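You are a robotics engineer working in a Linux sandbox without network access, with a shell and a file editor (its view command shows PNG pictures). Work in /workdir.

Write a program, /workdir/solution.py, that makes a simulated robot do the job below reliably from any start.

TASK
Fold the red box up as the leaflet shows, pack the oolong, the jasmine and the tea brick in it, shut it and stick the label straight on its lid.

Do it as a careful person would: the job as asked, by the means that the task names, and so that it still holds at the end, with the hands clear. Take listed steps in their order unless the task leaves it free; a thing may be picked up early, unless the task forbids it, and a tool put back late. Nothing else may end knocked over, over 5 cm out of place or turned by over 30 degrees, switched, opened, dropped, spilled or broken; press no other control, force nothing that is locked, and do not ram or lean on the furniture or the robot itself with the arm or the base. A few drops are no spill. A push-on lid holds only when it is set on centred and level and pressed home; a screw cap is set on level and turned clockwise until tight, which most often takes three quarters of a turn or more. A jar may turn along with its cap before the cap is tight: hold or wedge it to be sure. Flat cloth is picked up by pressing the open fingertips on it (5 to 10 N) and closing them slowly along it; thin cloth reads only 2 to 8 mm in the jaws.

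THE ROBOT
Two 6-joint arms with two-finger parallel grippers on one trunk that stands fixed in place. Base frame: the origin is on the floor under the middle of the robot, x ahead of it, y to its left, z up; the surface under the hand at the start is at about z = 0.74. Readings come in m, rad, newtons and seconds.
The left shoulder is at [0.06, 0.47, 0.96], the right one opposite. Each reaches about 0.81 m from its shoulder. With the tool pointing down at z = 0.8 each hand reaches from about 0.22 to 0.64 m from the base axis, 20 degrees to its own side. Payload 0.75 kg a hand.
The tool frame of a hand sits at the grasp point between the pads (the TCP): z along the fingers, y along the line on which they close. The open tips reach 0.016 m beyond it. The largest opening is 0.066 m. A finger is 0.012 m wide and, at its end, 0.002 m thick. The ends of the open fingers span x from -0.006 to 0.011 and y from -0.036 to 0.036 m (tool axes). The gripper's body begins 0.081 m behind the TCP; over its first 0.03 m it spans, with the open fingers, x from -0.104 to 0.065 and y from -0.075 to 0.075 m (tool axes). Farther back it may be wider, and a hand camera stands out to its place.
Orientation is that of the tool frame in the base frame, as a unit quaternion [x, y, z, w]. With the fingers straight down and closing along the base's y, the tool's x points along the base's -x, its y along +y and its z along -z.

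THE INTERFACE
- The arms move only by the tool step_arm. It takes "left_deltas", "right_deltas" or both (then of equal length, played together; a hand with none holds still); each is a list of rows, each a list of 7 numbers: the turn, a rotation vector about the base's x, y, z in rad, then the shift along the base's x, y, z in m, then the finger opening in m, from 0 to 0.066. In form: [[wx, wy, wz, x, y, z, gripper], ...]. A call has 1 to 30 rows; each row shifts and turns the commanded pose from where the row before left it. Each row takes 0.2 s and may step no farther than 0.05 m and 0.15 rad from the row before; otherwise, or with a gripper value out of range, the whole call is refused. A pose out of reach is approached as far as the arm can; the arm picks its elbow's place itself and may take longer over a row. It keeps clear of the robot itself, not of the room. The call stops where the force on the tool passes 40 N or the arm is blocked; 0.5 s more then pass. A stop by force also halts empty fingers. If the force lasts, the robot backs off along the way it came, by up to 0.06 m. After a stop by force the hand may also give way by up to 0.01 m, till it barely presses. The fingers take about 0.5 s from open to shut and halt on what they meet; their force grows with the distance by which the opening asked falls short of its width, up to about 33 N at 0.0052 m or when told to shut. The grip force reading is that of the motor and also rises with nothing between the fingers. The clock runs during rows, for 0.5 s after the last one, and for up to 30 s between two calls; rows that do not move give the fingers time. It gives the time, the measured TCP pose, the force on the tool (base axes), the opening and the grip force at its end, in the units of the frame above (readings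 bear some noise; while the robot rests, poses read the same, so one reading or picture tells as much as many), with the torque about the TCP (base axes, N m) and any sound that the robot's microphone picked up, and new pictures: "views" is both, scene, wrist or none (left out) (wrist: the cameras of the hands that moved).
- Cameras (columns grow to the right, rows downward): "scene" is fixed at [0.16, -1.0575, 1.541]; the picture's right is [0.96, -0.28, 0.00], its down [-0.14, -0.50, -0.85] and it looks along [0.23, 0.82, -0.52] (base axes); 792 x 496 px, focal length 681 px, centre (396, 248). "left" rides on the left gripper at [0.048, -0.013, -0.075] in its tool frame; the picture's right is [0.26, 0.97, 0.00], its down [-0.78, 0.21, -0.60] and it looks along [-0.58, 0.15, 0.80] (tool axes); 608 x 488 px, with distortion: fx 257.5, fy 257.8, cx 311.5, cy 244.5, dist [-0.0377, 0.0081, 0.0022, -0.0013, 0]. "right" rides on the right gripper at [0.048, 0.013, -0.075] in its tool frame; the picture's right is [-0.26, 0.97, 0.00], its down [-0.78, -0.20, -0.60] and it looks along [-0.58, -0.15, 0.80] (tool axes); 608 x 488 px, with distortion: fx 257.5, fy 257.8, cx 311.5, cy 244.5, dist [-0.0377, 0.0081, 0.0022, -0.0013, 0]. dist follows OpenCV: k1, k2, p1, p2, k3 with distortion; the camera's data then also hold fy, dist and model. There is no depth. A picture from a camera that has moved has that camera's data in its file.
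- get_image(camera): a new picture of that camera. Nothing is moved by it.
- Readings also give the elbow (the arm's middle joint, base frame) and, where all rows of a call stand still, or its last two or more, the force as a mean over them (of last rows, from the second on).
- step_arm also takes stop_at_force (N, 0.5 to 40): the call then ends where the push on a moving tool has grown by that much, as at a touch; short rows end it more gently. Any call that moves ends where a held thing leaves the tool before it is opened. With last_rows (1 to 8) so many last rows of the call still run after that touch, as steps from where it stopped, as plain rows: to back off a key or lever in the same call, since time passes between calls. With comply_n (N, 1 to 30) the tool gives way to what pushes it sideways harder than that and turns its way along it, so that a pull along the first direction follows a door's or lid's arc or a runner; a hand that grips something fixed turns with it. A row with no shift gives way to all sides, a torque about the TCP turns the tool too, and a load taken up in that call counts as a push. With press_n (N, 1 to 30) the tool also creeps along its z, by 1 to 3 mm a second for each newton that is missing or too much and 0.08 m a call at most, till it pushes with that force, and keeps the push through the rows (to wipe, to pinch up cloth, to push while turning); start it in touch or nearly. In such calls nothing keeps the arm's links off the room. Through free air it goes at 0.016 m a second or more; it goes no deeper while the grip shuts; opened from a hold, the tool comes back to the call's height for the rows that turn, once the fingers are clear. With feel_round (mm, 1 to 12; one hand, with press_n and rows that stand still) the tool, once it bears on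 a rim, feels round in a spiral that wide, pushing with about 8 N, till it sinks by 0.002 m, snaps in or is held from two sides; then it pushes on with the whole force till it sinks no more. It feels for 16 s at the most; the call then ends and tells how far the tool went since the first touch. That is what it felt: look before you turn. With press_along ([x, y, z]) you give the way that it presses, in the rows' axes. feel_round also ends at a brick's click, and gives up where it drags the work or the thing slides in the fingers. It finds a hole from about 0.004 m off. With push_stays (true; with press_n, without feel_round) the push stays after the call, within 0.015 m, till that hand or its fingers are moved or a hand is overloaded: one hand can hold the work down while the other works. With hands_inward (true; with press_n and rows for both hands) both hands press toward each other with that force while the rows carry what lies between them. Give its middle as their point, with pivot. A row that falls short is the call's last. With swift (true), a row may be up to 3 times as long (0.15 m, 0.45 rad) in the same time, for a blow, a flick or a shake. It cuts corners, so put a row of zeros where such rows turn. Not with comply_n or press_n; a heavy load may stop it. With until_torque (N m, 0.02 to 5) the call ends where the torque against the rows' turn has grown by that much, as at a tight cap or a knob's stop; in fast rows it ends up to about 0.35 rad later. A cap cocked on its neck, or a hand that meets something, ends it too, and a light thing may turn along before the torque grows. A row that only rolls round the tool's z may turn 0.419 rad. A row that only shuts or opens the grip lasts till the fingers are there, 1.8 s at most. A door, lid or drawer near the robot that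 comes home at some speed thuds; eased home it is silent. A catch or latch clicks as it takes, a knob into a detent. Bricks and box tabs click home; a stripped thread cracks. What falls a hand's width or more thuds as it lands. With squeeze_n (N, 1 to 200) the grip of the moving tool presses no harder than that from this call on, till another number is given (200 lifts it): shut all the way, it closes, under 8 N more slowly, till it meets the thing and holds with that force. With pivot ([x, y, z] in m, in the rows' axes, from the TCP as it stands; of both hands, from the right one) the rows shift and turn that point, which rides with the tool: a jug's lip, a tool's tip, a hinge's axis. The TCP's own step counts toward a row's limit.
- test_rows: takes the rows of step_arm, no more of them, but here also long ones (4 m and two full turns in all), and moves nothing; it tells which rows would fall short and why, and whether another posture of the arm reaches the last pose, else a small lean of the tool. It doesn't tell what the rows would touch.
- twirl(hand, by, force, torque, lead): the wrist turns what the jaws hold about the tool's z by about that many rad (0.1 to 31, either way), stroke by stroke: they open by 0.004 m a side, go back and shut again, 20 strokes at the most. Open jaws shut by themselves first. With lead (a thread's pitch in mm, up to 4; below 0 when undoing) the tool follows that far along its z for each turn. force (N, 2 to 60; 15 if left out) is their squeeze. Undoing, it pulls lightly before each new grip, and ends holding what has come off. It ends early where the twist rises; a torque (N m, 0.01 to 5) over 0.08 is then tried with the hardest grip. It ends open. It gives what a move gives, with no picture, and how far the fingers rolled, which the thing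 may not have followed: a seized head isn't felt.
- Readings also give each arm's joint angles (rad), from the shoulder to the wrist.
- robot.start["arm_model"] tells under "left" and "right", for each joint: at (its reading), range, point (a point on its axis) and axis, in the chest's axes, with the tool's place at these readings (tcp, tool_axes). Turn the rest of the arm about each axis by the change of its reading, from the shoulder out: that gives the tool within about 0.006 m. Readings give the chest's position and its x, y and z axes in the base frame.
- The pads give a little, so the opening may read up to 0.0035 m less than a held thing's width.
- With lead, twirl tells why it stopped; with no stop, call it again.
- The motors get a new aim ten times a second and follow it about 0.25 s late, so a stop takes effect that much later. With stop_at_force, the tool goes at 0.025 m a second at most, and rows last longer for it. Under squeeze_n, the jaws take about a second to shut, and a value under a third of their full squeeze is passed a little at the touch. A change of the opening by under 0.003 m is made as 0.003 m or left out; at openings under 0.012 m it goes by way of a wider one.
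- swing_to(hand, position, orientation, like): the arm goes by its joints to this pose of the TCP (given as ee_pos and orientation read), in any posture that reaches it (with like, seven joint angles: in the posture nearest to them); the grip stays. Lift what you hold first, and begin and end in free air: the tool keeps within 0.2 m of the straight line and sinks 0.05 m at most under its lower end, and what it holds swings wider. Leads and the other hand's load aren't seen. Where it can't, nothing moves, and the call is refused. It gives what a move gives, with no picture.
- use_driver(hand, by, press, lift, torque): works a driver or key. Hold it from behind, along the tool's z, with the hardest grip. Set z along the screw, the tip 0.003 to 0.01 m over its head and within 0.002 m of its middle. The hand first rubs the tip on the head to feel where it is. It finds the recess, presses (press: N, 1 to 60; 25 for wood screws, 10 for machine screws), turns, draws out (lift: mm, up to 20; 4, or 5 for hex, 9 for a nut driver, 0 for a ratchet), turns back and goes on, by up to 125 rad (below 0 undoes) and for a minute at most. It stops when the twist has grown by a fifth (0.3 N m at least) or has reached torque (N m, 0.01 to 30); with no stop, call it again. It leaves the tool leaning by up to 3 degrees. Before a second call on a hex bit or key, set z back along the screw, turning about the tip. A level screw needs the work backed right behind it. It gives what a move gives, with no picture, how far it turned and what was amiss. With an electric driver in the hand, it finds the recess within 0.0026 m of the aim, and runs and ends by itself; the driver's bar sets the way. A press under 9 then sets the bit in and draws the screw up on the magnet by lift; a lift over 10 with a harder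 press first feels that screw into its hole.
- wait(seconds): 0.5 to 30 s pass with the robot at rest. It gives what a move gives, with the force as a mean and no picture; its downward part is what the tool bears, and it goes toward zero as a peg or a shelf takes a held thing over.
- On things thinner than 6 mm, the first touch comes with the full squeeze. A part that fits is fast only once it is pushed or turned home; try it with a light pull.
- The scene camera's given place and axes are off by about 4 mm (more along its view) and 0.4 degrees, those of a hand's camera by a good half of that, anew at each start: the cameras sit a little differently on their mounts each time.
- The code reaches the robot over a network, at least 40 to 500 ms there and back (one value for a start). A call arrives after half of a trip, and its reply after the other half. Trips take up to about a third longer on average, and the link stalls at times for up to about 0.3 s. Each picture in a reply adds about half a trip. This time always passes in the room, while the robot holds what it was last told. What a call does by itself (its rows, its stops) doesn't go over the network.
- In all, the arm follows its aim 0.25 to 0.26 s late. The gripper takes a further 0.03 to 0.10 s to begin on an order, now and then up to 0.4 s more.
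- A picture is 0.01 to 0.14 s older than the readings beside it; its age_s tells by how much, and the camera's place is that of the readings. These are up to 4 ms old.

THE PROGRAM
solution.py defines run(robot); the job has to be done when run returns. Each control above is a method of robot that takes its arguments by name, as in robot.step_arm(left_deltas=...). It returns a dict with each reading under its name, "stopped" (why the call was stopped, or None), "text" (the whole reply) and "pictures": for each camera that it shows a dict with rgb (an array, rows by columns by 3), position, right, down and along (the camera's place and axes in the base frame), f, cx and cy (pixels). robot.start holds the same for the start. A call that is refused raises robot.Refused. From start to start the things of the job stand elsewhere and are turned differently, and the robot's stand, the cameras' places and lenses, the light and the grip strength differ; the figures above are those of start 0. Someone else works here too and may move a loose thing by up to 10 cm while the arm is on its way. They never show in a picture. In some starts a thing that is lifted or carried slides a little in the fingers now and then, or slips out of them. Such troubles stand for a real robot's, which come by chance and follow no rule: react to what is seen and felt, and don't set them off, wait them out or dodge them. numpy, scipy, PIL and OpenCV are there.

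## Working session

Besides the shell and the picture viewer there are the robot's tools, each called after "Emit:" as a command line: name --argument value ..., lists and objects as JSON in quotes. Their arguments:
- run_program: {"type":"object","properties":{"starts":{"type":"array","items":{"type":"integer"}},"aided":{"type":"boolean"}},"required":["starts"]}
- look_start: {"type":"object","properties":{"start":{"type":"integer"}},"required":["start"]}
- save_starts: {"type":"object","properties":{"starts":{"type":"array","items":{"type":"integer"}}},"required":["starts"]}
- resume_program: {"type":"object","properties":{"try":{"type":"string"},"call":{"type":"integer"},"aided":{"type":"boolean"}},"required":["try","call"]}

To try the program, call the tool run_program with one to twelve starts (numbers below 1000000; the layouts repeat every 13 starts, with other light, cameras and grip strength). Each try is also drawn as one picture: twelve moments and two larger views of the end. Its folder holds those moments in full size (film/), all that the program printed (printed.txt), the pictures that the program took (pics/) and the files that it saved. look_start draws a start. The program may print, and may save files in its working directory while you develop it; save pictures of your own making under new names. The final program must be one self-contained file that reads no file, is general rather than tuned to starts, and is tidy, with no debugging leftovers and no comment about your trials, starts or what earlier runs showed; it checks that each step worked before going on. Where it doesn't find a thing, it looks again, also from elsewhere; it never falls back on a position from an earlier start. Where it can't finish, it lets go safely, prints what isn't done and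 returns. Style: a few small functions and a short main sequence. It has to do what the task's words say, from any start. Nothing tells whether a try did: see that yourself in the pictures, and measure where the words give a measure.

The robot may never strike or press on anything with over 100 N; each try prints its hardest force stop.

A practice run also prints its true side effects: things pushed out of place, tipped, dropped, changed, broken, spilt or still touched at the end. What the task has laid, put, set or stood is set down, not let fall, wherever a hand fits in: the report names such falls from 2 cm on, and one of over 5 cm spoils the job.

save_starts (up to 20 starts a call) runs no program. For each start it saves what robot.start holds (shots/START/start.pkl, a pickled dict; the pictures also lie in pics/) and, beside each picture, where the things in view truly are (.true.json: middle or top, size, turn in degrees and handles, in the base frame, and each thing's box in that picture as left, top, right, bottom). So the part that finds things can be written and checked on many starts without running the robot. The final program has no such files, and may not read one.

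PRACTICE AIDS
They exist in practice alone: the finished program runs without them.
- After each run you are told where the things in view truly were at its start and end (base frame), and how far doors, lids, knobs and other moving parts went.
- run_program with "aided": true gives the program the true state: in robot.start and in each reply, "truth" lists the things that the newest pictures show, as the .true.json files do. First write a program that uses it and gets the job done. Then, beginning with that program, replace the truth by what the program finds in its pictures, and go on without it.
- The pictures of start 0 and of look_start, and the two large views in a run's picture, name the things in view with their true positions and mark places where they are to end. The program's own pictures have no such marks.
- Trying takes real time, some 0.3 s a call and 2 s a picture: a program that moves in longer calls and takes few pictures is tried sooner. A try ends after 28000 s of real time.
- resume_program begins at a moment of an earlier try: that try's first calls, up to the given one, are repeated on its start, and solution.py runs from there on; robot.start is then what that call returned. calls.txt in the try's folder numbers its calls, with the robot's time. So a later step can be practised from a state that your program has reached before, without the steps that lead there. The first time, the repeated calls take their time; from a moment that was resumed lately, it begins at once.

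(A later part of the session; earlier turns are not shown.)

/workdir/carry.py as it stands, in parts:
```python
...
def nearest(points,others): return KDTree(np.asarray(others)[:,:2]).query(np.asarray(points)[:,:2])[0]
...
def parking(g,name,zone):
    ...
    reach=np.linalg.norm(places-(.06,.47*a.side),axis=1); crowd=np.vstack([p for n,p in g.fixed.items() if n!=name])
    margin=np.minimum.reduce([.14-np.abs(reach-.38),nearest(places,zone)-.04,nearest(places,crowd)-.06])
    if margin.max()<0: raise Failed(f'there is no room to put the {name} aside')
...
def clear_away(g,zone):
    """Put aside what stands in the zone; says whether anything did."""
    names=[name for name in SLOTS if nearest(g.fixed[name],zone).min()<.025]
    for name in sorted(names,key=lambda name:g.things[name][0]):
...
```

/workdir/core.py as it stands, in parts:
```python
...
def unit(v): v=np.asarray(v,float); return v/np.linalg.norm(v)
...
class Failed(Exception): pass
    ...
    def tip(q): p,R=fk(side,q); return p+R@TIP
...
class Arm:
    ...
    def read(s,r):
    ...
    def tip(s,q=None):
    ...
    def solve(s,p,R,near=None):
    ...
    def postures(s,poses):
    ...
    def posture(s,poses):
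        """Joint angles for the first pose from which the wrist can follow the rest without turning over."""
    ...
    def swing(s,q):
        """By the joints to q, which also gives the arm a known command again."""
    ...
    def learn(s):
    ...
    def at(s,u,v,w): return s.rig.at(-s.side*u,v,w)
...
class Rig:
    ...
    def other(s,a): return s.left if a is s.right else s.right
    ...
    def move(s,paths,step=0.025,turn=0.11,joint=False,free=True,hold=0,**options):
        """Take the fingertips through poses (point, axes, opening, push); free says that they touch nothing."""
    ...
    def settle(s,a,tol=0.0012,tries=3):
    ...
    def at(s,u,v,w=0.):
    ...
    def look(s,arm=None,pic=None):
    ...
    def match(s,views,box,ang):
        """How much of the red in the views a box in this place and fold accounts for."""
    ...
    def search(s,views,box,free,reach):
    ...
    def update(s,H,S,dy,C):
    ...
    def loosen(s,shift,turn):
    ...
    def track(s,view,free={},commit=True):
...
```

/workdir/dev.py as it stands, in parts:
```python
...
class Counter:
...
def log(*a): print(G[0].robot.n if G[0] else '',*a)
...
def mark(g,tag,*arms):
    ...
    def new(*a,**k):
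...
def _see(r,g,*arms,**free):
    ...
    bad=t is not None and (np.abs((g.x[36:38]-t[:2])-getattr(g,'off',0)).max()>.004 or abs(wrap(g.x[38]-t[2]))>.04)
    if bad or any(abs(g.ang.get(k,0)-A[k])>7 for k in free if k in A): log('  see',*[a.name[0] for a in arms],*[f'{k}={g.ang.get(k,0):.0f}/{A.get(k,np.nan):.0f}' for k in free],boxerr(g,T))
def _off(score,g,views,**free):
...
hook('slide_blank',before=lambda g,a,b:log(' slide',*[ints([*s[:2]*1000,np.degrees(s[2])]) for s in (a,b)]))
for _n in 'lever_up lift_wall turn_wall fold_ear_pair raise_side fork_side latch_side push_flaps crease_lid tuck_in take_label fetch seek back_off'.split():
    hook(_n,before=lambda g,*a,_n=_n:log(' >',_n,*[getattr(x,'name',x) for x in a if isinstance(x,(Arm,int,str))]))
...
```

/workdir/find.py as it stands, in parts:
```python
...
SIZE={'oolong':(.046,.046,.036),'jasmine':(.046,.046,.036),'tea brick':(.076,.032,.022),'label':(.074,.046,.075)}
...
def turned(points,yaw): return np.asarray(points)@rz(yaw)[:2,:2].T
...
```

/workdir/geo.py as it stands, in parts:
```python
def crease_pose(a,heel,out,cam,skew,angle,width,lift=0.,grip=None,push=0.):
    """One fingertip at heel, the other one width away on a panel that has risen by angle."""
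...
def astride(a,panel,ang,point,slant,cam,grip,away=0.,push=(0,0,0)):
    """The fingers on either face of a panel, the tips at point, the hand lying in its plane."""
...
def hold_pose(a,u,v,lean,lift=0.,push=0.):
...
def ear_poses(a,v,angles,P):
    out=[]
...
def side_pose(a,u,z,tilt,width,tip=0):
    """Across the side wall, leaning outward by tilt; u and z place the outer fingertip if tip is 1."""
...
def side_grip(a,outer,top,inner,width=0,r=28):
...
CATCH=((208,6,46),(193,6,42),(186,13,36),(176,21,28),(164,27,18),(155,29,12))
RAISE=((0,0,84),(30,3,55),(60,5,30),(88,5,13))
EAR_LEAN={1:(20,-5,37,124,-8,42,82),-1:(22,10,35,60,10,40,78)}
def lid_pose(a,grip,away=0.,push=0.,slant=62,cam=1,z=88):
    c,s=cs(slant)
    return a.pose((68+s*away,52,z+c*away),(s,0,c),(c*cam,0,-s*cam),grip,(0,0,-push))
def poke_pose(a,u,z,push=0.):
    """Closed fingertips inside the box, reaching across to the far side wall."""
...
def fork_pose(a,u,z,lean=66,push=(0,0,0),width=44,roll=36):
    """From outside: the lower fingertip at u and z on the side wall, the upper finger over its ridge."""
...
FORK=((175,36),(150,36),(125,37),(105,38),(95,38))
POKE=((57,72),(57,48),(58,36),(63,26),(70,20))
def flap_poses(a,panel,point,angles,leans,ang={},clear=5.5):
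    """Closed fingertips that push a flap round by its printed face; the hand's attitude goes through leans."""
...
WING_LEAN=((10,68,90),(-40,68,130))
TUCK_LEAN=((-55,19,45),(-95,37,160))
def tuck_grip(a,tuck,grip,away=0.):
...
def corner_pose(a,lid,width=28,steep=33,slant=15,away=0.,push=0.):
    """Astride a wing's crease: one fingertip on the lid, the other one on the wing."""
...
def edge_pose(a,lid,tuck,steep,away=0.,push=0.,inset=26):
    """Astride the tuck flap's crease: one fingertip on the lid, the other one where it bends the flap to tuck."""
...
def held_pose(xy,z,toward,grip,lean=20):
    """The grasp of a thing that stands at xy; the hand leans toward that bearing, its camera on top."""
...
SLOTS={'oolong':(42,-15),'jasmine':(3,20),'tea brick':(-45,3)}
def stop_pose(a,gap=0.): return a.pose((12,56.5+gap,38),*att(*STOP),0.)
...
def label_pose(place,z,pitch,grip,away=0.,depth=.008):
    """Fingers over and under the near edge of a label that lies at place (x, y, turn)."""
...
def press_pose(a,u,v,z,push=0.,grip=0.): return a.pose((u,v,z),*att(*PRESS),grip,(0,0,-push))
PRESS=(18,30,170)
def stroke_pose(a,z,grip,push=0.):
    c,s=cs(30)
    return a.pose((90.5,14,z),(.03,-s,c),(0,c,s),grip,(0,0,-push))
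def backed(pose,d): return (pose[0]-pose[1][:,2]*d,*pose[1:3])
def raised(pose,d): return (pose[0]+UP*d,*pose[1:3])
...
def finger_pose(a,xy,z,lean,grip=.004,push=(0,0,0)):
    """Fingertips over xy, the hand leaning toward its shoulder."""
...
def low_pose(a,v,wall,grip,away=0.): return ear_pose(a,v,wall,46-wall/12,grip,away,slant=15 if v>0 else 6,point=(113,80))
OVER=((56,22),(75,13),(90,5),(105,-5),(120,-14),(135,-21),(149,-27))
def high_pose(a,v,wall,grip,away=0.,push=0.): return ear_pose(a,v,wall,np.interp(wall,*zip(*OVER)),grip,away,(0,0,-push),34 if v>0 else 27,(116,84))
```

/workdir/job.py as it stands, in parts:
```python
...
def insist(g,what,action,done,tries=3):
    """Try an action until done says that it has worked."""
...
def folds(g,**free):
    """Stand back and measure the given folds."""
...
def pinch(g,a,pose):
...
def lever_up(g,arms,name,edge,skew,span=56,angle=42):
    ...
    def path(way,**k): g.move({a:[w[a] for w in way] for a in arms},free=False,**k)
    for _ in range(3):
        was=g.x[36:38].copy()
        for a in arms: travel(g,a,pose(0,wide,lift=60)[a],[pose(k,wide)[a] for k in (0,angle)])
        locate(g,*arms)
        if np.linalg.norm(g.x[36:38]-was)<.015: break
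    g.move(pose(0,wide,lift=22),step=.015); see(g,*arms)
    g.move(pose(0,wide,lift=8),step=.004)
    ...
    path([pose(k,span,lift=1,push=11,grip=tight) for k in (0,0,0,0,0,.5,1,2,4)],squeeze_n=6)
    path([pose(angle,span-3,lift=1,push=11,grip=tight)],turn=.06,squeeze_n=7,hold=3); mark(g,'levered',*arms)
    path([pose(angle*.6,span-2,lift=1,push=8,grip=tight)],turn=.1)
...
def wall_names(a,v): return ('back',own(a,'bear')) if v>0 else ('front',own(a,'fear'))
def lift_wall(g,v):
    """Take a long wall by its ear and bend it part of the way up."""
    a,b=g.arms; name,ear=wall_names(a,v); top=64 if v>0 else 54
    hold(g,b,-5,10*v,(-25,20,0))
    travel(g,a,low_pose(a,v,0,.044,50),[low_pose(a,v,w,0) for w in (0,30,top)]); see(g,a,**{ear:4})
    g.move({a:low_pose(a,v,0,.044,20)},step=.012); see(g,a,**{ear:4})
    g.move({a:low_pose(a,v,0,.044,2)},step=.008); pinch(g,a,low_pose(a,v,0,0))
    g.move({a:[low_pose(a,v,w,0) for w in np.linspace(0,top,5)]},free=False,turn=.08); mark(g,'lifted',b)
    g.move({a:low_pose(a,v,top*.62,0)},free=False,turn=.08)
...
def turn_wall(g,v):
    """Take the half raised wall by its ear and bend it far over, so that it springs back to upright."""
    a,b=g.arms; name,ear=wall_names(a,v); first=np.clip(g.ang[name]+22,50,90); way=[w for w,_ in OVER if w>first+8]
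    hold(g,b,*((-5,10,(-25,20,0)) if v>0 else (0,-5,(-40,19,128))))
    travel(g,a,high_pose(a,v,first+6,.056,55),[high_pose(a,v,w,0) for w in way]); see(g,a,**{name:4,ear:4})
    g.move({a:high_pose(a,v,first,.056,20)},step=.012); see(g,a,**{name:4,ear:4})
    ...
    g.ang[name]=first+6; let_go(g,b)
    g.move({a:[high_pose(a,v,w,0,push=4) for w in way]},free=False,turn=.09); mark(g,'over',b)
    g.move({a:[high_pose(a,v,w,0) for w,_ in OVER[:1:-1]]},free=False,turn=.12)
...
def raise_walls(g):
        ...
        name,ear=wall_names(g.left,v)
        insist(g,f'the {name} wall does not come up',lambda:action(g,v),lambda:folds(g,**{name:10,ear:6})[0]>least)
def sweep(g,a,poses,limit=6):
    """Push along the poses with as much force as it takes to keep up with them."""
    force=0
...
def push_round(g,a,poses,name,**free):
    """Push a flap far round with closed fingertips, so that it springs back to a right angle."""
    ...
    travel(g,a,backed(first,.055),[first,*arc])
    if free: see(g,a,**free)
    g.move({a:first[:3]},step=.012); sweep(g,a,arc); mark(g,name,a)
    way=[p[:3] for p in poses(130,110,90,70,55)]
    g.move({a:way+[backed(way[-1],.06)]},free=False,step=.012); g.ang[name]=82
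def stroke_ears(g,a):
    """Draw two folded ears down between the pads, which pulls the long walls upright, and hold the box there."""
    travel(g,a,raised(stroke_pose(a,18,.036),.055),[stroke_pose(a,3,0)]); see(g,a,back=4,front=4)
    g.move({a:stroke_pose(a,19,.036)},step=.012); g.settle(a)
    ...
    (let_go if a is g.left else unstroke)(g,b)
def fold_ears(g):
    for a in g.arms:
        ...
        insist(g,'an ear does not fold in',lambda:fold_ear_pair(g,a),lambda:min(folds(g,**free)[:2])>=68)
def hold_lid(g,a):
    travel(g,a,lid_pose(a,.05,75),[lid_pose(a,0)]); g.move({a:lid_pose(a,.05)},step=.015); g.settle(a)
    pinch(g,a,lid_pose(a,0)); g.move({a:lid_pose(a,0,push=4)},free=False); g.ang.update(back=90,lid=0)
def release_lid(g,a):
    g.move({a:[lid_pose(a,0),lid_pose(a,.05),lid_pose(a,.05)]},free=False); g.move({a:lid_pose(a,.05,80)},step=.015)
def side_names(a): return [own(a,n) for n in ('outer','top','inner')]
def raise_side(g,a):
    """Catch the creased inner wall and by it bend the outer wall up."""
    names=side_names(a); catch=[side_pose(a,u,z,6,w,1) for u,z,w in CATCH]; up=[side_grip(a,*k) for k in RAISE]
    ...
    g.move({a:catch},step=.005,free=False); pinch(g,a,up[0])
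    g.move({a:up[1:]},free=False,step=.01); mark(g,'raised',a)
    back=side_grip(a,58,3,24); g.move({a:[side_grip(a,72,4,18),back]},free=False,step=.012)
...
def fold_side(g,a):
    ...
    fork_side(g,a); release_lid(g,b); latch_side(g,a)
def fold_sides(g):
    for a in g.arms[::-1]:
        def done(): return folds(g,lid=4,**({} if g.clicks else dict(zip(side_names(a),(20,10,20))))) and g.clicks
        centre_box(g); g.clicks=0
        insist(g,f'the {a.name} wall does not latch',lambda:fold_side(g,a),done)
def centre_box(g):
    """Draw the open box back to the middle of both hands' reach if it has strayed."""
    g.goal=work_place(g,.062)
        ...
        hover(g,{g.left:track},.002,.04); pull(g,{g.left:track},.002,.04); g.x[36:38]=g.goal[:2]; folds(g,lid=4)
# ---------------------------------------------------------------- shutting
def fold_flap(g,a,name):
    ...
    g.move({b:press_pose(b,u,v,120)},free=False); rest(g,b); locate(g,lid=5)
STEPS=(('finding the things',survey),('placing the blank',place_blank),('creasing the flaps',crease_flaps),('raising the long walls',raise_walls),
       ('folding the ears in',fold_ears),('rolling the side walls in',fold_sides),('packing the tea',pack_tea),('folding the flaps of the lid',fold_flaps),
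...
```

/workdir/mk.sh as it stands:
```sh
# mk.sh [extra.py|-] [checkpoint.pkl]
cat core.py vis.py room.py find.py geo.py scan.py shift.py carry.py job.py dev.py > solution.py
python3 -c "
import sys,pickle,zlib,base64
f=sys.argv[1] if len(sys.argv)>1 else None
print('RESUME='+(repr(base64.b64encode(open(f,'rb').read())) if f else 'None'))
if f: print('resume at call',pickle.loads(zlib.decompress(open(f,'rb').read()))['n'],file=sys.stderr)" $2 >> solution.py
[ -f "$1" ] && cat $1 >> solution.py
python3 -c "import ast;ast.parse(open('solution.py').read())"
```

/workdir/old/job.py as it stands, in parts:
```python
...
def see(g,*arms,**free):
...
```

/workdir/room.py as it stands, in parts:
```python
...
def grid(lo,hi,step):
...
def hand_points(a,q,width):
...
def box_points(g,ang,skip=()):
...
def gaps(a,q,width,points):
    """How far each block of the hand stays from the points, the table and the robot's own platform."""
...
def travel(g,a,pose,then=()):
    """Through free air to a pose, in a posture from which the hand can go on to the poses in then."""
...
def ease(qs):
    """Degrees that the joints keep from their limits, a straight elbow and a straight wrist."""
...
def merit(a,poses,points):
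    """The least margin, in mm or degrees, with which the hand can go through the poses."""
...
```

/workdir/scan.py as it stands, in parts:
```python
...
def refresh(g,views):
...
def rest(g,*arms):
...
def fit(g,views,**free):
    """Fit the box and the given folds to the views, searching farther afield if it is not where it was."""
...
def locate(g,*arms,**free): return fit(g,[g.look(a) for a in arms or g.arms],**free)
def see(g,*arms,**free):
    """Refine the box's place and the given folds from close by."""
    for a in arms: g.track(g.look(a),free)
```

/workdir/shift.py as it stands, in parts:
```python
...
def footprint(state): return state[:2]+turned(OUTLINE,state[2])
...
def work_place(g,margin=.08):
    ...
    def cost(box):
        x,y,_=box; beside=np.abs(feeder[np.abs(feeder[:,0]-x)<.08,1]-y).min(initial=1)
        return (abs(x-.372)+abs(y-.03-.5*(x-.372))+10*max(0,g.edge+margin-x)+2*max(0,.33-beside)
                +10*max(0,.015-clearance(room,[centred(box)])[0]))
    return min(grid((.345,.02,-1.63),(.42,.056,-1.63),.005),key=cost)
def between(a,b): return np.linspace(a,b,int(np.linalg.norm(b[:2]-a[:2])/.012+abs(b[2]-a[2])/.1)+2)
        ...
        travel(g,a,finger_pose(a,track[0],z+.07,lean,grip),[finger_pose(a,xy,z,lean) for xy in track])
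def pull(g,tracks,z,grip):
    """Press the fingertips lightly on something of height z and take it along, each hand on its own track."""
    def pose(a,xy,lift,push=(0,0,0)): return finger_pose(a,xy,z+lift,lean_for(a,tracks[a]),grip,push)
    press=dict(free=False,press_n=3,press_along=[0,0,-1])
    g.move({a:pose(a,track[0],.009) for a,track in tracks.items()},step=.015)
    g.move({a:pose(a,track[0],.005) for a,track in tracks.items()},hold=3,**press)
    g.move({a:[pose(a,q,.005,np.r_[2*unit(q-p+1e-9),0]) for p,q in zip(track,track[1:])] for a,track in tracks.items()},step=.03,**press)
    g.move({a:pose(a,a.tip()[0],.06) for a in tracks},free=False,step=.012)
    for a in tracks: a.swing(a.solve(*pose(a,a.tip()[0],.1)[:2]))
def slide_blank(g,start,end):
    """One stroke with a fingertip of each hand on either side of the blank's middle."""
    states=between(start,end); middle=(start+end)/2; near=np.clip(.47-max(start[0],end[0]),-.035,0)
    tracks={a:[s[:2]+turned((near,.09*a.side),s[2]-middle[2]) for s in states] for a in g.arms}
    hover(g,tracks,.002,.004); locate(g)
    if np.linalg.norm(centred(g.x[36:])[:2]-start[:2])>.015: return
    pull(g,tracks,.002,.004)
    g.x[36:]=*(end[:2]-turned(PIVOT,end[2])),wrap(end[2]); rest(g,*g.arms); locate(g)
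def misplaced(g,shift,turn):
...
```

```bash
cd /workdir && sed -n '1,30p' runs/062_start35/printed.txt | cut -c1-200; echo; sed -n '1,48p' runs/062_start33/printed.txt | cut -c1-200 | grep -v "look\|grasp"; cat feas.py
```

```text
0 STEP 0 finding the things
27 goal (373 29) edge 0.275 l(460 -346 257) o(592 239 0) t(383 298 136) j(424 218 0)
27 STEP 1 placing the blank
27  grasp tea brick (380 440) 24 (316 300 0)
29   look tea brick 2 (382 300 133) (-5 4 751 -46 0)
41   look tea brick 4 (378 443 302) (-6 5 751 -61 0)
41  grasp jasmine (530 360) 30 (320 315 0)
43   look jasmine 1 (424 219 0) (-4 3 758 -179 0)
49  > back_off left
51  > seek left jasmine
55   look jasmine 87 (492 275 0) (-2 4 758 -178 0)
55  grasp jasmine (530 360) 30 (320 315 0)
57   look jasmine 1 (491 275 0) (-3 4 758 -178 0)
67   look jasmine 3 (528 362 360) (-5 5 758 177 0)
71   fit 0.90 box(361 4 -82) err(-1 2 0)
71  slide (400 11 -82) (413 27 -93)
75   fit 0.98 box(361 4 -82) err(-2 1 0)
85   fit 0.90 box(364 20 -86) err(-1 2 0)
85  slide (403 25 -86) (413 27 -93)
89   fit 0.98 box(364 20 -86) err(-3 1 0)
99   fit 0.90 box(363 32 -90) err(-1 1 0)
99  slide (402 33 -90) (413 27 -93)
103   fit 0.98 box(363 32 -90) err(-2 0 0)
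113   fit 0.90 box(376 22 -90) err(-1 0 0)
113  slide (415 23 -90) (413 27 -93)
117   fit 0.98 box(376 22 -90) err(-3 -0 0)
127   fit 0.90 box(379 38 -96) err(-1 1 0)
127  slide (418 35 -96) (413 27 -93)
131   fit 0.98 box(379 38 -96) err(-2 -0 0)
141   fit 0.90 box(376 25 -92) err(-1 1 1)

0 STEP 0 finding the things
27 goal (373 29) edge 0.23 l(586 -322 276) o(386 275 0) t(543 346 132) j(302 358 0)
27 STEP 1 placing the blank
72   fit 0.88 box(358 -25 -88) err(5 -2 1)
90   fit 0.88 box(358 -25 -88) err(4 -2 1)
107   fit 0.88 box(358 -25 -88) err(4 -1 1)
124   fit 0.88 box(358 -25 -88) err(4 -2 1)
142   fit 0.88 box(358 -25 -88) err(4 -1 1)
160   fit 0.88 box(358 -25 -88) err(4 -2 1)
176   fit 0.88 box(358 -25 -88) err(4 -2 1)
194   fit 0.89 box(358 -25 -88) err(4 -2 1)
212   fit 0.89 box(358 -25 -88) err(4 -2 1)
212  slide (402 -25 -87) (413 27 -93)
216   fit 0.98 box(358 -25 -88) err(3 -2 1)
226   fit 0.89 box(372 23 -95) err(5 -1 1)
exec(open('/workdir/chk.py').read())
def stages(g):
    L,R=g.arms; S={}
    def lever(a,edge,skew):
        heel=np.array(edge)-[56,0]
        return [crease_pose(a,heel,(1,0,0),(0,-1,0),skew,k,56,lift=l) for k,l in ((-3,60),(-3,0),(42,0))]
    for a in g.arms: S['inner'+a.name[0]]=(a,lever(a,(201,-25),14))
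    for v in (-1,1):
        S[f'crease{v}']=(L,lever(L,(138.5,71*v),22 if v>0 else 12))
        S[f'lift{v}']=(L,[low_pose(L,v,0,.044,50)]+[low_pose(L,v,w,0) for w in (0,30,64 if v>0 else 54)])
        S[f'turn{v}']=(L,[high_pose(L,v,56,.056,55)]+[high_pose(L,v,w,0) for w,_ in OVER])
        for a in g.arms: S[f'ear{v}'+a.name[0]]=(a,ear_poses(a,v,(-32,0,50,95,146),EAR_LEAN[v]))
    S['hold']=(R,[hold_pose(R,-5,10,(-25,20,0))]); S['hold2']=(R,[hold_pose(R,0,-5,(-40,19,128))]); S['hold3']=(R,[hold_pose(R,76,-9,(-52,16,145))])
    for a in g.arms:
        n=a.name[0]
        S['raise'+n]=(a,[side_pose(a,u,z,6,w,1) for u,z,w in CATCH[::5]]+[side_grip(a,*k) for k in RAISE])
        S['fork'+n]=(a,[fork_pose(a,*k) for k in FORK[::4]]+[fork_pose(a,93,18)])
        S['poke'+n]=(a,[poke_pose(a,*k) for k in (POKE[0],POKE[-1],(83,11))])
        S['lid'+n]=(a,[lid_pose(a,.05,75),lid_pose(a,0)])
        S['wing'+n]=(a,flap_poses(a,'wingR',(115,166),(-30,0,50,95,146),WING_LEAN))
        S['corner'+n]=(a,[corner_pose(a,0,45,away=50)]+[corner_pose(a,k,10,22) for k in (0,35,70)])
    S['tuck']=(L,flap_poses(L,'tuck',(25,236),(-30,0,50,95,146),TUCK_LEAN)); S['tgrip']=(L,[tuck_grip(L,80,.05,55),tuck_grip(L,80,0)])
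    S['stop']=(R,[stop_pose(R)]); S['edge']=(L,[edge_pose(L,30,40,50,45)]+[edge_pose(L,*k) for k in ((30,120,30),(69,112,34),(90,20,62))])
    for n,s in SLOTS.items(): S['slot'+n[0]]=(L,[held_pose(g.at(*s),z,g.x[38]-np.pi/2,0) for z in (.1,.015)])
    Q=np.r_[g.at(22,0)[:2],g.x[38]]; S['label']=(R,[label_pose(Q,.1,32,0),label_pose(Q,.064,32,0),label_pose(Q,.07,32,0,.02)]); S['press']=(L,[press_pose(L,-18,12,54),press_pose(L,-55,0,54)])
    return S
def score(a,poses):
    o=a.postures(poses)
    if not o: return -50
    qs=max(o,key=ease); low=min(gaps(a,q,0,np.zeros((0,3)))[:4].min() for q in qs[::2])
    return min(ease(qs),low*1000+5)
if __name__=='__main__':
    import sys
    for yaw in map(float,sys.argv[1:]):
        print('yaw',yaw)
        for cx in (.34,.36,.38,.40,.42):
            for cy in (-.03,0,.02,.04,.06):
                g=rig(cx,cy,yaw); r=sorted((round(score(*s)),n) for n,s in stages(g).items())
                print(cx,cy,*[f'{n}:{m}' for m,n in r if m<7])
```

```bash
cd /workdir && cat chk.py; cat > chk.py <<'E'
exec(open('/workdir/off.py').read())
def rig(cx=.373,cy=.029,yaw=-93.4,**ang):
    g=Rig(Fake); g.x[36:]=cx,cy,np.radians(yaw); g.ang=dict(ang); g.goal=np.array([.373,.029,-1.63]); return g
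E
cat > t.py <<'E'
exec(open('/workdir/chk.py').read())
def rim(a,U,slant,cam,wall,grip,away=0): return astride(a,'front',{'front':wall},(U,-89),slant,cam,grip,away)
for side in (0,1):
  res=[]
  for U in (25,40,55):
    for slant in range(-30,-131,-10):
      for cam in (1,-1):
        m=[]
        for box in ((.373,.029,-93.4),(.35,.02,-103),(.40,.01,-85),(.39,.05,-95)):
            for ears in (0,85):
                g=rig(*box,front=80,back=75,innerL=18,innerR=18,bearL=ears,fearL=ears,bearR=ears,fearR=ears); a=g.arms[side]
                pts=box_points(g,g.ang,skip=('front',))
                m.append(merit(a,[rim(a,U,slant,cam,76,.04,45),rim(a,U,slant,cam,76,.04),rim(a,U,slant,cam,90,0)],pts))
        g=rig(front=90,back=75); a=g.arms[side]; b=g.other(a); o=a.postures([rim(a,U,slant,cam,90,0)])
        if not o: continue
        hp=hand_points(a,max(o,key=ease)[0],.002); d=9
        for v in (1,-1):
            P=ear_poses(b,v,(-31,0,50,95,146),EAR_LEAN[v]); q=b.posture(P)
            for p in P: q=b.solve(*p[:2],q); d=min(d,gaps(b,q,0,hp)[:-4].min(),KDTree(hp).query(p[0])[0])
        res.append((round(min(m)),round(d*1000),U,slant,cam))
  print('LR'[side],sorted(res,key=lambda r:-min(r[0],r[1]))[:16])
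E
python3 t.py
```

```text
for _f in ('core','vis','room','find','dev','geo','job'): exec(open(f'/workdir/{_f}.py').read())
PART=['rail','motor','d405','cam']+[f'f{k}{s}' for k in (4,3,2,1,0) for s in '+-']
class Fake:
    start={s+k:v for s in('left','right') for k,v in(('_joint angles',[.9,.2,0,1.3,0,1.6,.9]),('_gripper_width',.066),('_wrist_force',[0,0,0]))}
def rig(cx=.38,cy=0,yaw=-90):
    g=Rig(Fake); g.x[36:]=[cx,cy,np.radians(yaw)]; return g
def joints(qs):
    d=np.degrees(qs)
    return min(d[:,2].min()-42,np.abs(d[:,4]).min()-12,(np.degrees(HI)-d)[:,[1,2,4]].min()*1.5,(d-np.degrees(LO))[:,4].min()*1.5,170-np.abs(d[:,[3,5]]).max())
def assess(g,a,way,extra=None,show=False,fing=8,floor=0):
    """way: list of (pose,ang,skip). Returns the worst margin (mm or deg)."""
    opts=a.postures([w[0] for w in way])
    if not opts:
        if show: print('NO WAY',[None if (q:=a.solve(*w[0][:2])) is None else np.degrees(q).round().astype(int).tolist() for w in way])
        return -60-10*sum(a.solve(*w[0][:2]) is None for w in way)
    qs=max(opts,key=joints); m=joints(qs); q=qs[0]; soft=[m]
    for pose,ang,skip in way:
        q=min(qs,key=lambda k:np.linalg.norm(a.tip(k)[0]-pose[0])+np.abs(a.tip(k)[1]-pose[1]).sum()*.1) if show else a.solve(*pose[:2],q)
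        w=pose[2] or 0; E=np.zeros((0,3)) if extra is None else extra
        d=gaps(a,q,w,np.vstack([box_points(g,ang,skip),E]))*1000; d[4:]+=fing; d[-4:]+=fing
        if skip: d[:4]=np.minimum(d[:4],gaps(a,q,w,box_points(g,ang))[:4]*1000)
        p,R=a.tool(q); mid,half=hand_parts(a.side,w); low=((p+(mid[:4,None]+half[:4,None]*CUBE)@R.T)[...,2].min()-TABLE)*1000
        soft+=[d.min(),low-floor]
        if show: print(' ',{k:round(v) for k,v in ang.items() if k in show},np.degrees(q).round().astype(int),'low %d'%low,*[f'{PART[k]}:{d[k]:.0f}' for k in np.argsort(d)[:3] if d[k]<30])
    if show: print('  joints',round(m))
    soft=np.array(soft); return -3*np.log(np.exp(-soft/3).sum())
def optimise(fun,x0,sd,n=250,seed=0):
    r=np.random.default_rng(seed); x=np.array(x0,float); b=fun(x); sd=np.array(sd,float)
    for k in range(n):
        y=x+sd*r.normal(size=len(x))*(1-.85*k/n)*(r.random(len(x))<.45); c=fun(y)
        if c>b: x,b=y,c
    return round(b,1),x.round()
def depth(a,q,width,points):
    """Signed gap (mm) of each block of the hand to the points."""
    p,R=a.tool(q); mid,half=hand_parts(a.side,width); L=(points-p)@R
    if not len(L): return np.full(len(mid),60.)
    D=np.abs(L[:,None]-mid)-half
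    d=np.linalg.norm(np.maximum(D,0),axis=2)
    return np.minimum(d.min(0)*1000,60)-1.5*np.sqrt((d==0).sum(0))
def clear(g,a,pose,ang,skip=(),extra={},show=False,fing=4,q=None):
    """Soft least margin of one pose; returns (margin,q)."""
    o=a.postures([pose])
    if not o: return -80.,None
    q=max(o,key=joints)[0]; w=pose[2] or 0; Rb,tb=g.box(); T=panel_poses(ang)
    obs={n:(SHEETS[n]@R[:,:2].T+t)@Rb.T+tb for n,(R,t) in T.items() if n not in skip and n!='base'}; obs.update(extra)
    rows=[(joints(q[None]),'joints')]; f=np.r_[[0]*4,[fing]*6,[fing*2]*4]
    for n,P in obs.items():
        d=depth(a,q,w,P)+f; k=d.argmin(); rows.append((d[k],n+'/'+PART[k]))
    d=gaps(a,q,w,np.zeros((0,3)))*1000; d[4:]+=20; rows.append((d.min()-3,'floor/'+PART[d.argmin()]))
    rows.sort()
    if show: print('  ',a.name[0],np.degrees(q).round().astype(int),*[f'{n}:{d:.0f}' for d,n in rows[:4]])
    return softmin([r[0] for r in rows]),q
def softmin(v,k=2.5): v=np.array(v,float); m=v.min(); return m-k*np.log(np.exp(-(v-m)/k).sum())
L [(18, 23, 40, -80, 1), (29, 18, 55, -90, 1), (17, 24, 55, -80, 1), (20, 11, 25, -80, 1), (10, 24, 40, -40, 1), (9, 24, 55, -40, 1), (8, 24, 25, -40, -1), (8, 24, 25, -70, 1), (8, 24, 55, -30, 1), (8, 24, 55, -80, -1), (7, 24, 25, -70, -1), (7, 24, 25, -80, -1), (7, 24, 40, -70, 1), (7, 24, 40, -80, -1), (6, 24, 40, -70, -1), (26, 6, 40, -90, 1)]
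R [(11, 11, 25, -80, 1), (10, 18, 55, -90, 1), (9, 26, 25, -70, 1), (7, 23, 40, -80, 1), (6, 26, 40, -70, 1), (10, 6, 40, -90, 1), (5, 26, 55, -80, 1), (2, 26, 55, -70, 1), (1, 26, 25, -60, 1), (8, 0, 25, -90, 1), (0, 26, 40, -60, 1), (4, 0, 55, -100, 1), (-2, 26, 55, -60, 1), (-4, 26, 40, -50, 1), (-5, 26, 25, -40, 1), (-6, 26, 25, -50, 1)]
```

```bash
cd /workdir && python3 - <<'E'
import re
def sub(f,a,b,n=1):
    s=open(f).read(); assert s.count(a)>=1,(f,a); assert n==0 or s.count(a)==n,(f,a,s.count(a)); open(f,'w').write(s.replace(a,b))
# geo
s=open('geo.py').read()
i=s.index('def lid_pose'); j=s.index('def poke_pose')
s=s[:i]+'''def lid_pose(a,wall,grip,away=0.,push=0.): return astride(a,'lid',{'back':wall},(68,138),28,-1,grip,away,(0,0,-push))
def rim_pose(a,wall,grip,away=0.,push=0.): return astride(a,'front',{'front':wall},(55,-88),-90,1,grip,away,(0,0,-push))
'''+s[j:]
i=s.index('def stroke_pose'); j=s.index('def backed'); s=s[:i]+s[j:]
open('geo.py','w').write(s)
sub('core.py',"""        if free:
            for a in plans: a.learn()
""","""        if free:
            for a in plans: a.learn()
        else: s.loosen(.001,.007)
    def dwell(s,seconds):
        \"\"\"Keep still, so that a fold that is held takes its set.\"\"\"
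        s.robot.wait(seconds=seconds)
""")
s=open('job.py').read()
i=s.index('def stroke_ears'); j=s.index('def fold_ears')
s=s[:i]+'''def hold_rim(g,a):
    """Take the front wall between the pads, set it upright and by it draw the box to the work place."""
    travel(g,a,rim_pose(a,g.ang['front'],.04,55),[rim_pose(a,90,0)]); see(g,a,front=5); wall=g.ang['front']
    g.move({a:rim_pose(a,wall,.04)},step=.012); g.settle(a); pinch(g,a,rim_pose(a,wall,0))
    g.x[36:]=g.goal; g.ang['front']=90; g.loosen(.004,.03)
    g.move({a:rim_pose(a,90,0,2)},free=False,step=.01,turn=.05); g.settle(a); g.move({a:rim_pose(a,90,0,0,5)},free=False); mark(g,'rim')
def release_rim(g,a):
    g.move({a:[rim_pose(a,90,0),rim_pose(a,86,.036),rim_pose(a,86,.036)]},free=False); g.move({a:rim_pose(a,86,.036,55)},step=.015)
def centre_box(g):
    """Bring the open box back to the middle of both hands' reach if it has strayed."""
    def draw(): hold_rim(g,g.left); release_rim(g,g.left)
    def done(): return folds(g,front=5,back=5) and not misplaced(g,.012,4)
    if misplaced(g,.012,4): insist(g,'the box does not slide back',draw,done)
def fold_ear_pair(g,a):
    b=g.other(a); hold_rim(g,b)
    for v in (1,-1):
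        wall,ear=wall_names(a,v)
        if g.ang.get(ear,0)<68: push_round(g,a,lambda *angles:ear_poses(a,v,angles,EAR_LEAN[v]),ear,**{ear:5,wall:3})
    release_rim(g,b)
'''+s[j:]
i=s.index('def hold_lid'); j=s.index('def side_names')
s=s[:i]+'''def hold_lid(g,a):
    """Take the lid by its edge, set it upright and press the box on the table."""
    travel(g,a,lid_pose(a,g.ang['back'],.05,75),[lid_pose(a,90,0)]); see(g,a,back=4); wall=g.ang['back']+g.ang.get('lid',0)*.4
    g.move({a:lid_pose(a,wall,.05)},step=.015); g.settle(a); pinch(g,a,lid_pose(a,wall,0))
    g.move({a:[lid_pose(a,wall,0,push=2),lid_pose(a,90,0,push=4)]},free=False,step=.008); g.ang.update(back=90,lid=0); g.loosen(.003,.02)
def release_lid(g,a):
    g.move({a:[lid_pose(a,90,0),lid_pose(a,90,.05),lid_pose(a,90,.05)]},free=False); g.move({a:lid_pose(a,90,.05,80)},step=.015)
'''+s[j:]
i=s.index('def fold_sides'); j=s.index('# ---------------------------------------------------------------- shutting')
s=s[:i]+'''def fold_sides(g):
    for a in g.arms[::-1]:
        def done(): return folds(g,back=6,front=6,**({} if g.clicks else dict(zip(side_names(a),(20,10,20))))) and g.clicks
        centre_box(g); g.clicks=0
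        insist(g,f'the {a.name} wall does not latch',lambda:fold_side(g,a),done)
    centre_box(g)
'''+s[j:]
open('job.py','w').write(s)
sub('job.py',"hold=3); mark(g,'levered',*arms)","hold=3); g.dwell(6); mark(g,'levered',*arms)")
sub('job.py',"turn=.08); mark(g,'lifted',b)","turn=.08); g.dwell(6); mark(g,'lifted',b)")
sub('job.py',"turn=.09); mark(g,'over',b)","turn=.09); g.dwell(25); mark(g,'over',b)")
sub('job.py',"sweep(g,a,arc); mark","sweep(g,a,arc); g.dwell(8); mark")
sub('job.py',"step=.01); mark(g,'raised',a)","step=.01); g.dwell(6); mark(g,'raised',a)")
sub('job.py',"""[0]>least)
""","""[0]>least)
    g.goal=work_place(g,.062)
""")
sub('carry.py',"nearest(places,zone)-.04,","nearest(places,zone)-.022-np.hypot(*SIZE[name][:2])/2,")
sub('carry.py',"nearest(g.fixed[name],zone).min()<.025","nearest(g.fixed[name],zone).min()<.02",2)
sub('dev.py',"fold_ear_pair raise_side","fold_ear_pair centre_box raise_side")
E
cat > feas.py <<'E'
exec(open('/workdir/chk.py').read())
def stages(g):
    L,R=g.arms; S={}
    def lever(a,edge,skew):
        heel=np.array(edge)-[56,0]
        return [crease_pose(a,heel,(1,0,0),(0,-1,0),skew,k,56,lift=l) for k,l in ((-3,60),(-3,0),(42,0))]
    for a in g.arms: S['inner'+a.name[0]]=(a,lever(a,(201,-25),14))
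    for v in (-1,1):
        S[f'crease{v}']=(L,lever(L,(138.5,71*v),22 if v>0 else 12))
        S[f'lift{v}']=(L,[low_pose(L,v,0,.044,50)]+[low_pose(L,v,w,0) for w in (0,30,64 if v>0 else 54)])
        S[f'turn{v}']=(L,[high_pose(L,v,56,.056,55)]+[high_pose(L,v,w,0) for w,_ in OVER])
        for a in g.arms: S[f'ear{v}'+a.name[0]]=(a,ear_poses(a,v,(-32,0,50,95,146),EAR_LEAN[v]))
    S['hold']=(R,[hold_pose(R,-5,10,(-25,20,0))]); S['hold2']=(R,[hold_pose(R,0,-5,(-40,19,128))])
    for a in g.arms:
        n=a.name[0]
        S['rim'+n]=(a,[rim_pose(a,78,.04,55),rim_pose(a,90,0)])
        S['raise'+n]=(a,[side_pose(a,u,z,6,w,1) for u,z,w in CATCH[::5]]+[side_grip(a,*k) for k in RAISE])
        S['fork'+n]=(a,[fork_pose(a,*k) for k in FORK[::4]]+[fork_pose(a,93,18)])
        S['poke'+n]=(a,[poke_pose(a,*k) for k in (POKE[0],POKE[-1],(83,11))])
        S['lid'+n]=(a,[lid_pose(a,75,.05,75),lid_pose(a,90,0)])
        S['wing'+n]=(a,flap_poses(a,'wingR',(115,166),(-30,0,50,95,146),WING_LEAN))
        S['corner'+n]=(a,[corner_pose(a,0,45,away=50)]+[corner_pose(a,k,10,22) for k in (0,35,70)])
    S['tuck']=(L,flap_poses(L,'tuck',(25,236),(-30,0,50,95,146),TUCK_LEAN)); S['tgrip']=(L,[tuck_grip(L,80,.05,55),tuck_grip(L,80,0)])
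    S['stop']=(R,[stop_pose(R)]); S['edge']=(L,[edge_pose(L,30,40,50,45)]+[edge_pose(L,*k) for k in ((30,120,30),(69,112,34),(90,20,62))])
    for n,s in SLOTS.items(): S['slot'+n[0]]=(L,[held_pose(g.at(*s),z,g.x[38]-np.pi/2,0) for z in (.1,.015)])
    Q=np.r_[g.at(22,0)[:2],g.x[38]]; S['label']=(R,[label_pose(Q,.1,32,0),label_pose(Q,.064,32,0),label_pose(Q,.07,32,0,.02)]); S['press']=(L,[press_pose(L,-18,12,54),press_pose(L,-55,0,54)])
    return S
def score(a,poses):
    o=a.postures(poses)
    if not o: return -50
    qs=max(o,key=ease); low=min(gaps(a,q,0,np.zeros((0,3)))[:4].min() for q in qs[::2])
    return min(ease(qs),low*1000+5)
if __name__=='__main__':
    import sys
    for yaw in map(float,sys.argv[1:]):
        print('yaw',yaw)
        for cx in (.355,.373,.39,.41):
            for cy in (.012,.029,.046,.07):
                g=rig(cx,cy,yaw); r=sorted((round(score(*s)),n) for n,s in stages(g).items())
                print(cx,cy,*[f'{n}:{m}' for m,n in r if m<3])
E
python3 feas.py -99 -93.4 -87
```

```text
yaw -99.0
0.355 0.012
0.355 0.029
0.355 0.046
0.355 0.07
0.373 0.012
0.373 0.029
0.373 0.046
0.373 0.07 raiser:0 poker:1
0.39 0.012 crease1:-50
0.39 0.029
0.39 0.046
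0.39 0.07 innerr:-50 poker:-50 raiser:-6
0.41 0.012 cornerl:-50 crease1:-50 edge:-8 lift1:2
0.41 0.029 cornerl:-50 crease1:1 edge:2
0.41 0.046 cornerl:-50
0.41 0.07 innerr:-50 poker:-50 raiser:-20 cornerl:1
yaw -93.4
0.355 0.012
0.355 0.029
0.355 0.046
0.355 0.07
0.373 0.012
0.373 0.029
0.373 0.046
0.373 0.07
0.39 0.012 crease1:-50
0.39 0.029
0.39 0.046
0.39 0.07 poker:-50 raiser:-3 stop:2
0.41 0.012 crease1:-50 edge:1
0.41 0.029 crease1:-50
0.41 0.046 stop:2
0.41 0.07 innerr:-50 poker:-50 stop:-50 raiser:-14
yaw -87.0
0.355 0.012 lift-1:-9
0.355 0.029 lift-1:-9
0.355 0.046 lift-1:-9
0.355 0.07 lift-1:-9
0.373 0.012 crease1:1
0.373 0.029
0.373 0.046
0.373 0.07 stop:-50
0.39 0.012 crease1:-50
0.39 0.029
0.39 0.046 stop:-50
0.39 0.07 stop:-50 poker:-1 raiser:-1
0.41 0.012 crease1:-50 stop:0
0.41 0.029 crease1:-50 stop:-50
0.41 0.046 cornerr:-50 stop:-50
0.41 0.07 cornerr:-50 poker:-50 stop:-50 raiser:-10 innerr:1 hold:2
```

```bash
cd /workdir && cat > ed.py <<'E'
def sub(f,a,b,n=1):
    s=open(f).read(); assert s.count(a)>=1,(f,a); assert n==0 or s.count(a)==n,(f,a,s.count(a)); open(f,'w').write(s.replace(a,b))
def put(f,name,new):
    """Replace a top-level function (up to the next top-level statement)."""
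    import re
    s=open(f).read(); i=s.index('def '+name+'('); m=re.search(r'\n(?=\S)',s[i:]); j=i+m.end() if m else len(s)
    open(f,'w').write(s[:i]+new.lstrip('\n')+s[j:])
E
python3 - <<'E'
exec(open('/workdir/ed.py').read())
put('shift.py','pull','''
def pull(g,tracks,z,grip):
    """Press the fingertips lightly on something of height z and take it along, each hand on its own track."""
    def pose(a,xy,lift,push=(0,0,0)): return finger_pose(a,xy,z+lift,lean_for(a,tracks[a]),grip,push)
    press=dict(free=False,press_n=3,press_along=[0,0,-1])
    g.move({a:pose(a,track[0],.009) for a,track in tracks.items()},step=.015)
    g.move({a:pose(a,track[0],.005) for a,track in tracks.items()},hold=3,**press)
    end={a:a.tip()[0][:2]+track[-1]-track[0] for a,track in tracks.items()}
    g.move({a:[pose(a,q,.005,np.r_[1.2*unit(q-p+1e-9),0]) for p,q in zip(track,track[1:])] for a,track in tracks.items()},step=.03,**press)
    for _ in range(4):
        short={a:end[a]-a.tip()[0][:2] for a in tracks}
        if max(map(np.linalg.norm,short.values())) < .004: break
        g.move({a:pose(a,a.tip(a.aim)[0][:2]+np.clip(short[a],-.01,.01),.005,a.push) for a in tracks},**press)
    g.move({a:pose(a,a.tip()[0],.005) for a in tracks},free=False)
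    g.move({a:pose(a,a.tip()[0],.06) for a in tracks},free=False,step=.012)
    for a in tracks: a.swing(a.solve(*pose(a,a.tip()[0],.1)[:2]))
''')
put('shift.py','place_blank','''
def make_way(g):
    """Put aside the tea that stands where the box slides or the hands work; returns the way for the box."""
    for _ in range(4):
        knots=slide_plan(g)
        swept=np.vstack([footprint(s) for leg in zip(knots,knots[1:]) for s in between(*leg)])
        if not clear_away(g,np.vstack([swept,g.goal[:2]+turned(WORK_ZONE,g.goal[2])])): return knots
        rest(g,*g.arms); locate(g)
    raise Failed('the tea cannot be got out of the way')
def place_blank(g):
    for stroke in range(9):
        start,end=make_way(g)[:2]
        if not misplaced(g,.008+.001*stroke,3+.3*stroke): return
        slide_blank(g,start,start+(end-start)/np.ceil(abs(end[2]-start[2])+.01))
    raise Failed('the blank does not slide to where the hands can fold it')
''')
sub('shift.py',"return (abs(x-.372)+abs(y-.03-.5*(x-.372))","return (abs(x-.368)+abs(y-.032-.5*(x-.368))")
sub('shift.py',"grid((.345,.02,-1.63),(.42,.056,-1.63),.005)","grid((.345,.02,-1.645),(.42,.056,-1.645),.005)")
put('scan.py','see','''
def see(g,*arms,**free):
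    """Refine the box's place and the given folds from close by; fails if the box has been moved."""
    views=[g.look(a) for a in arms]
    if g.match(views,g.x[36:],g.ang)<.55:
        was=g.x[36:38].copy(); fit(g,views,**free)
        if np.linalg.norm(g.x[36:38]-was)>.02: raise Failed('the box has moved')
    else:
        for v in views: g.track(v,free)
    return g.match(refresh(g,views),g.x[36:],g.ang)
''')
sub('job.py',"""    for _ in range(3):
        was=g.x[36:38].copy()
        for a in arms: travel(g,a,pose(0,wide,lift=60)[a],[pose(k,wide)[a] for k in (0,angle)])
        locate(g,*arms)
        if np.linalg.norm(g.x[36:38]-was)<.015: break
""","""    if misplaced(g,.02,7): place_blank(g)
    for a in arms: travel(g,a,pose(0,wide,lift=60)[a],[pose(k,wide)[a] for k in (0,angle)])
    see(g,*arms)
""")
sub('job.py',"""top=64 if v>0 else 54
""","""top=64 if v>0 else 54
    if misplaced(g,.025,8): place_blank(g)
""")
sub('job.py',"""if w>first+8]
""","""if w>first+8]
    if misplaced(g,.04,15): place_blank(g)
""")
sub('dev.py',"    if bad or any(","    if bad or r<.7 or any(")
sub('dev.py',"log('  see',*","log(f'  see {r:.2f}',*")
E
sh mk.sh
```

```text
(no output)
```

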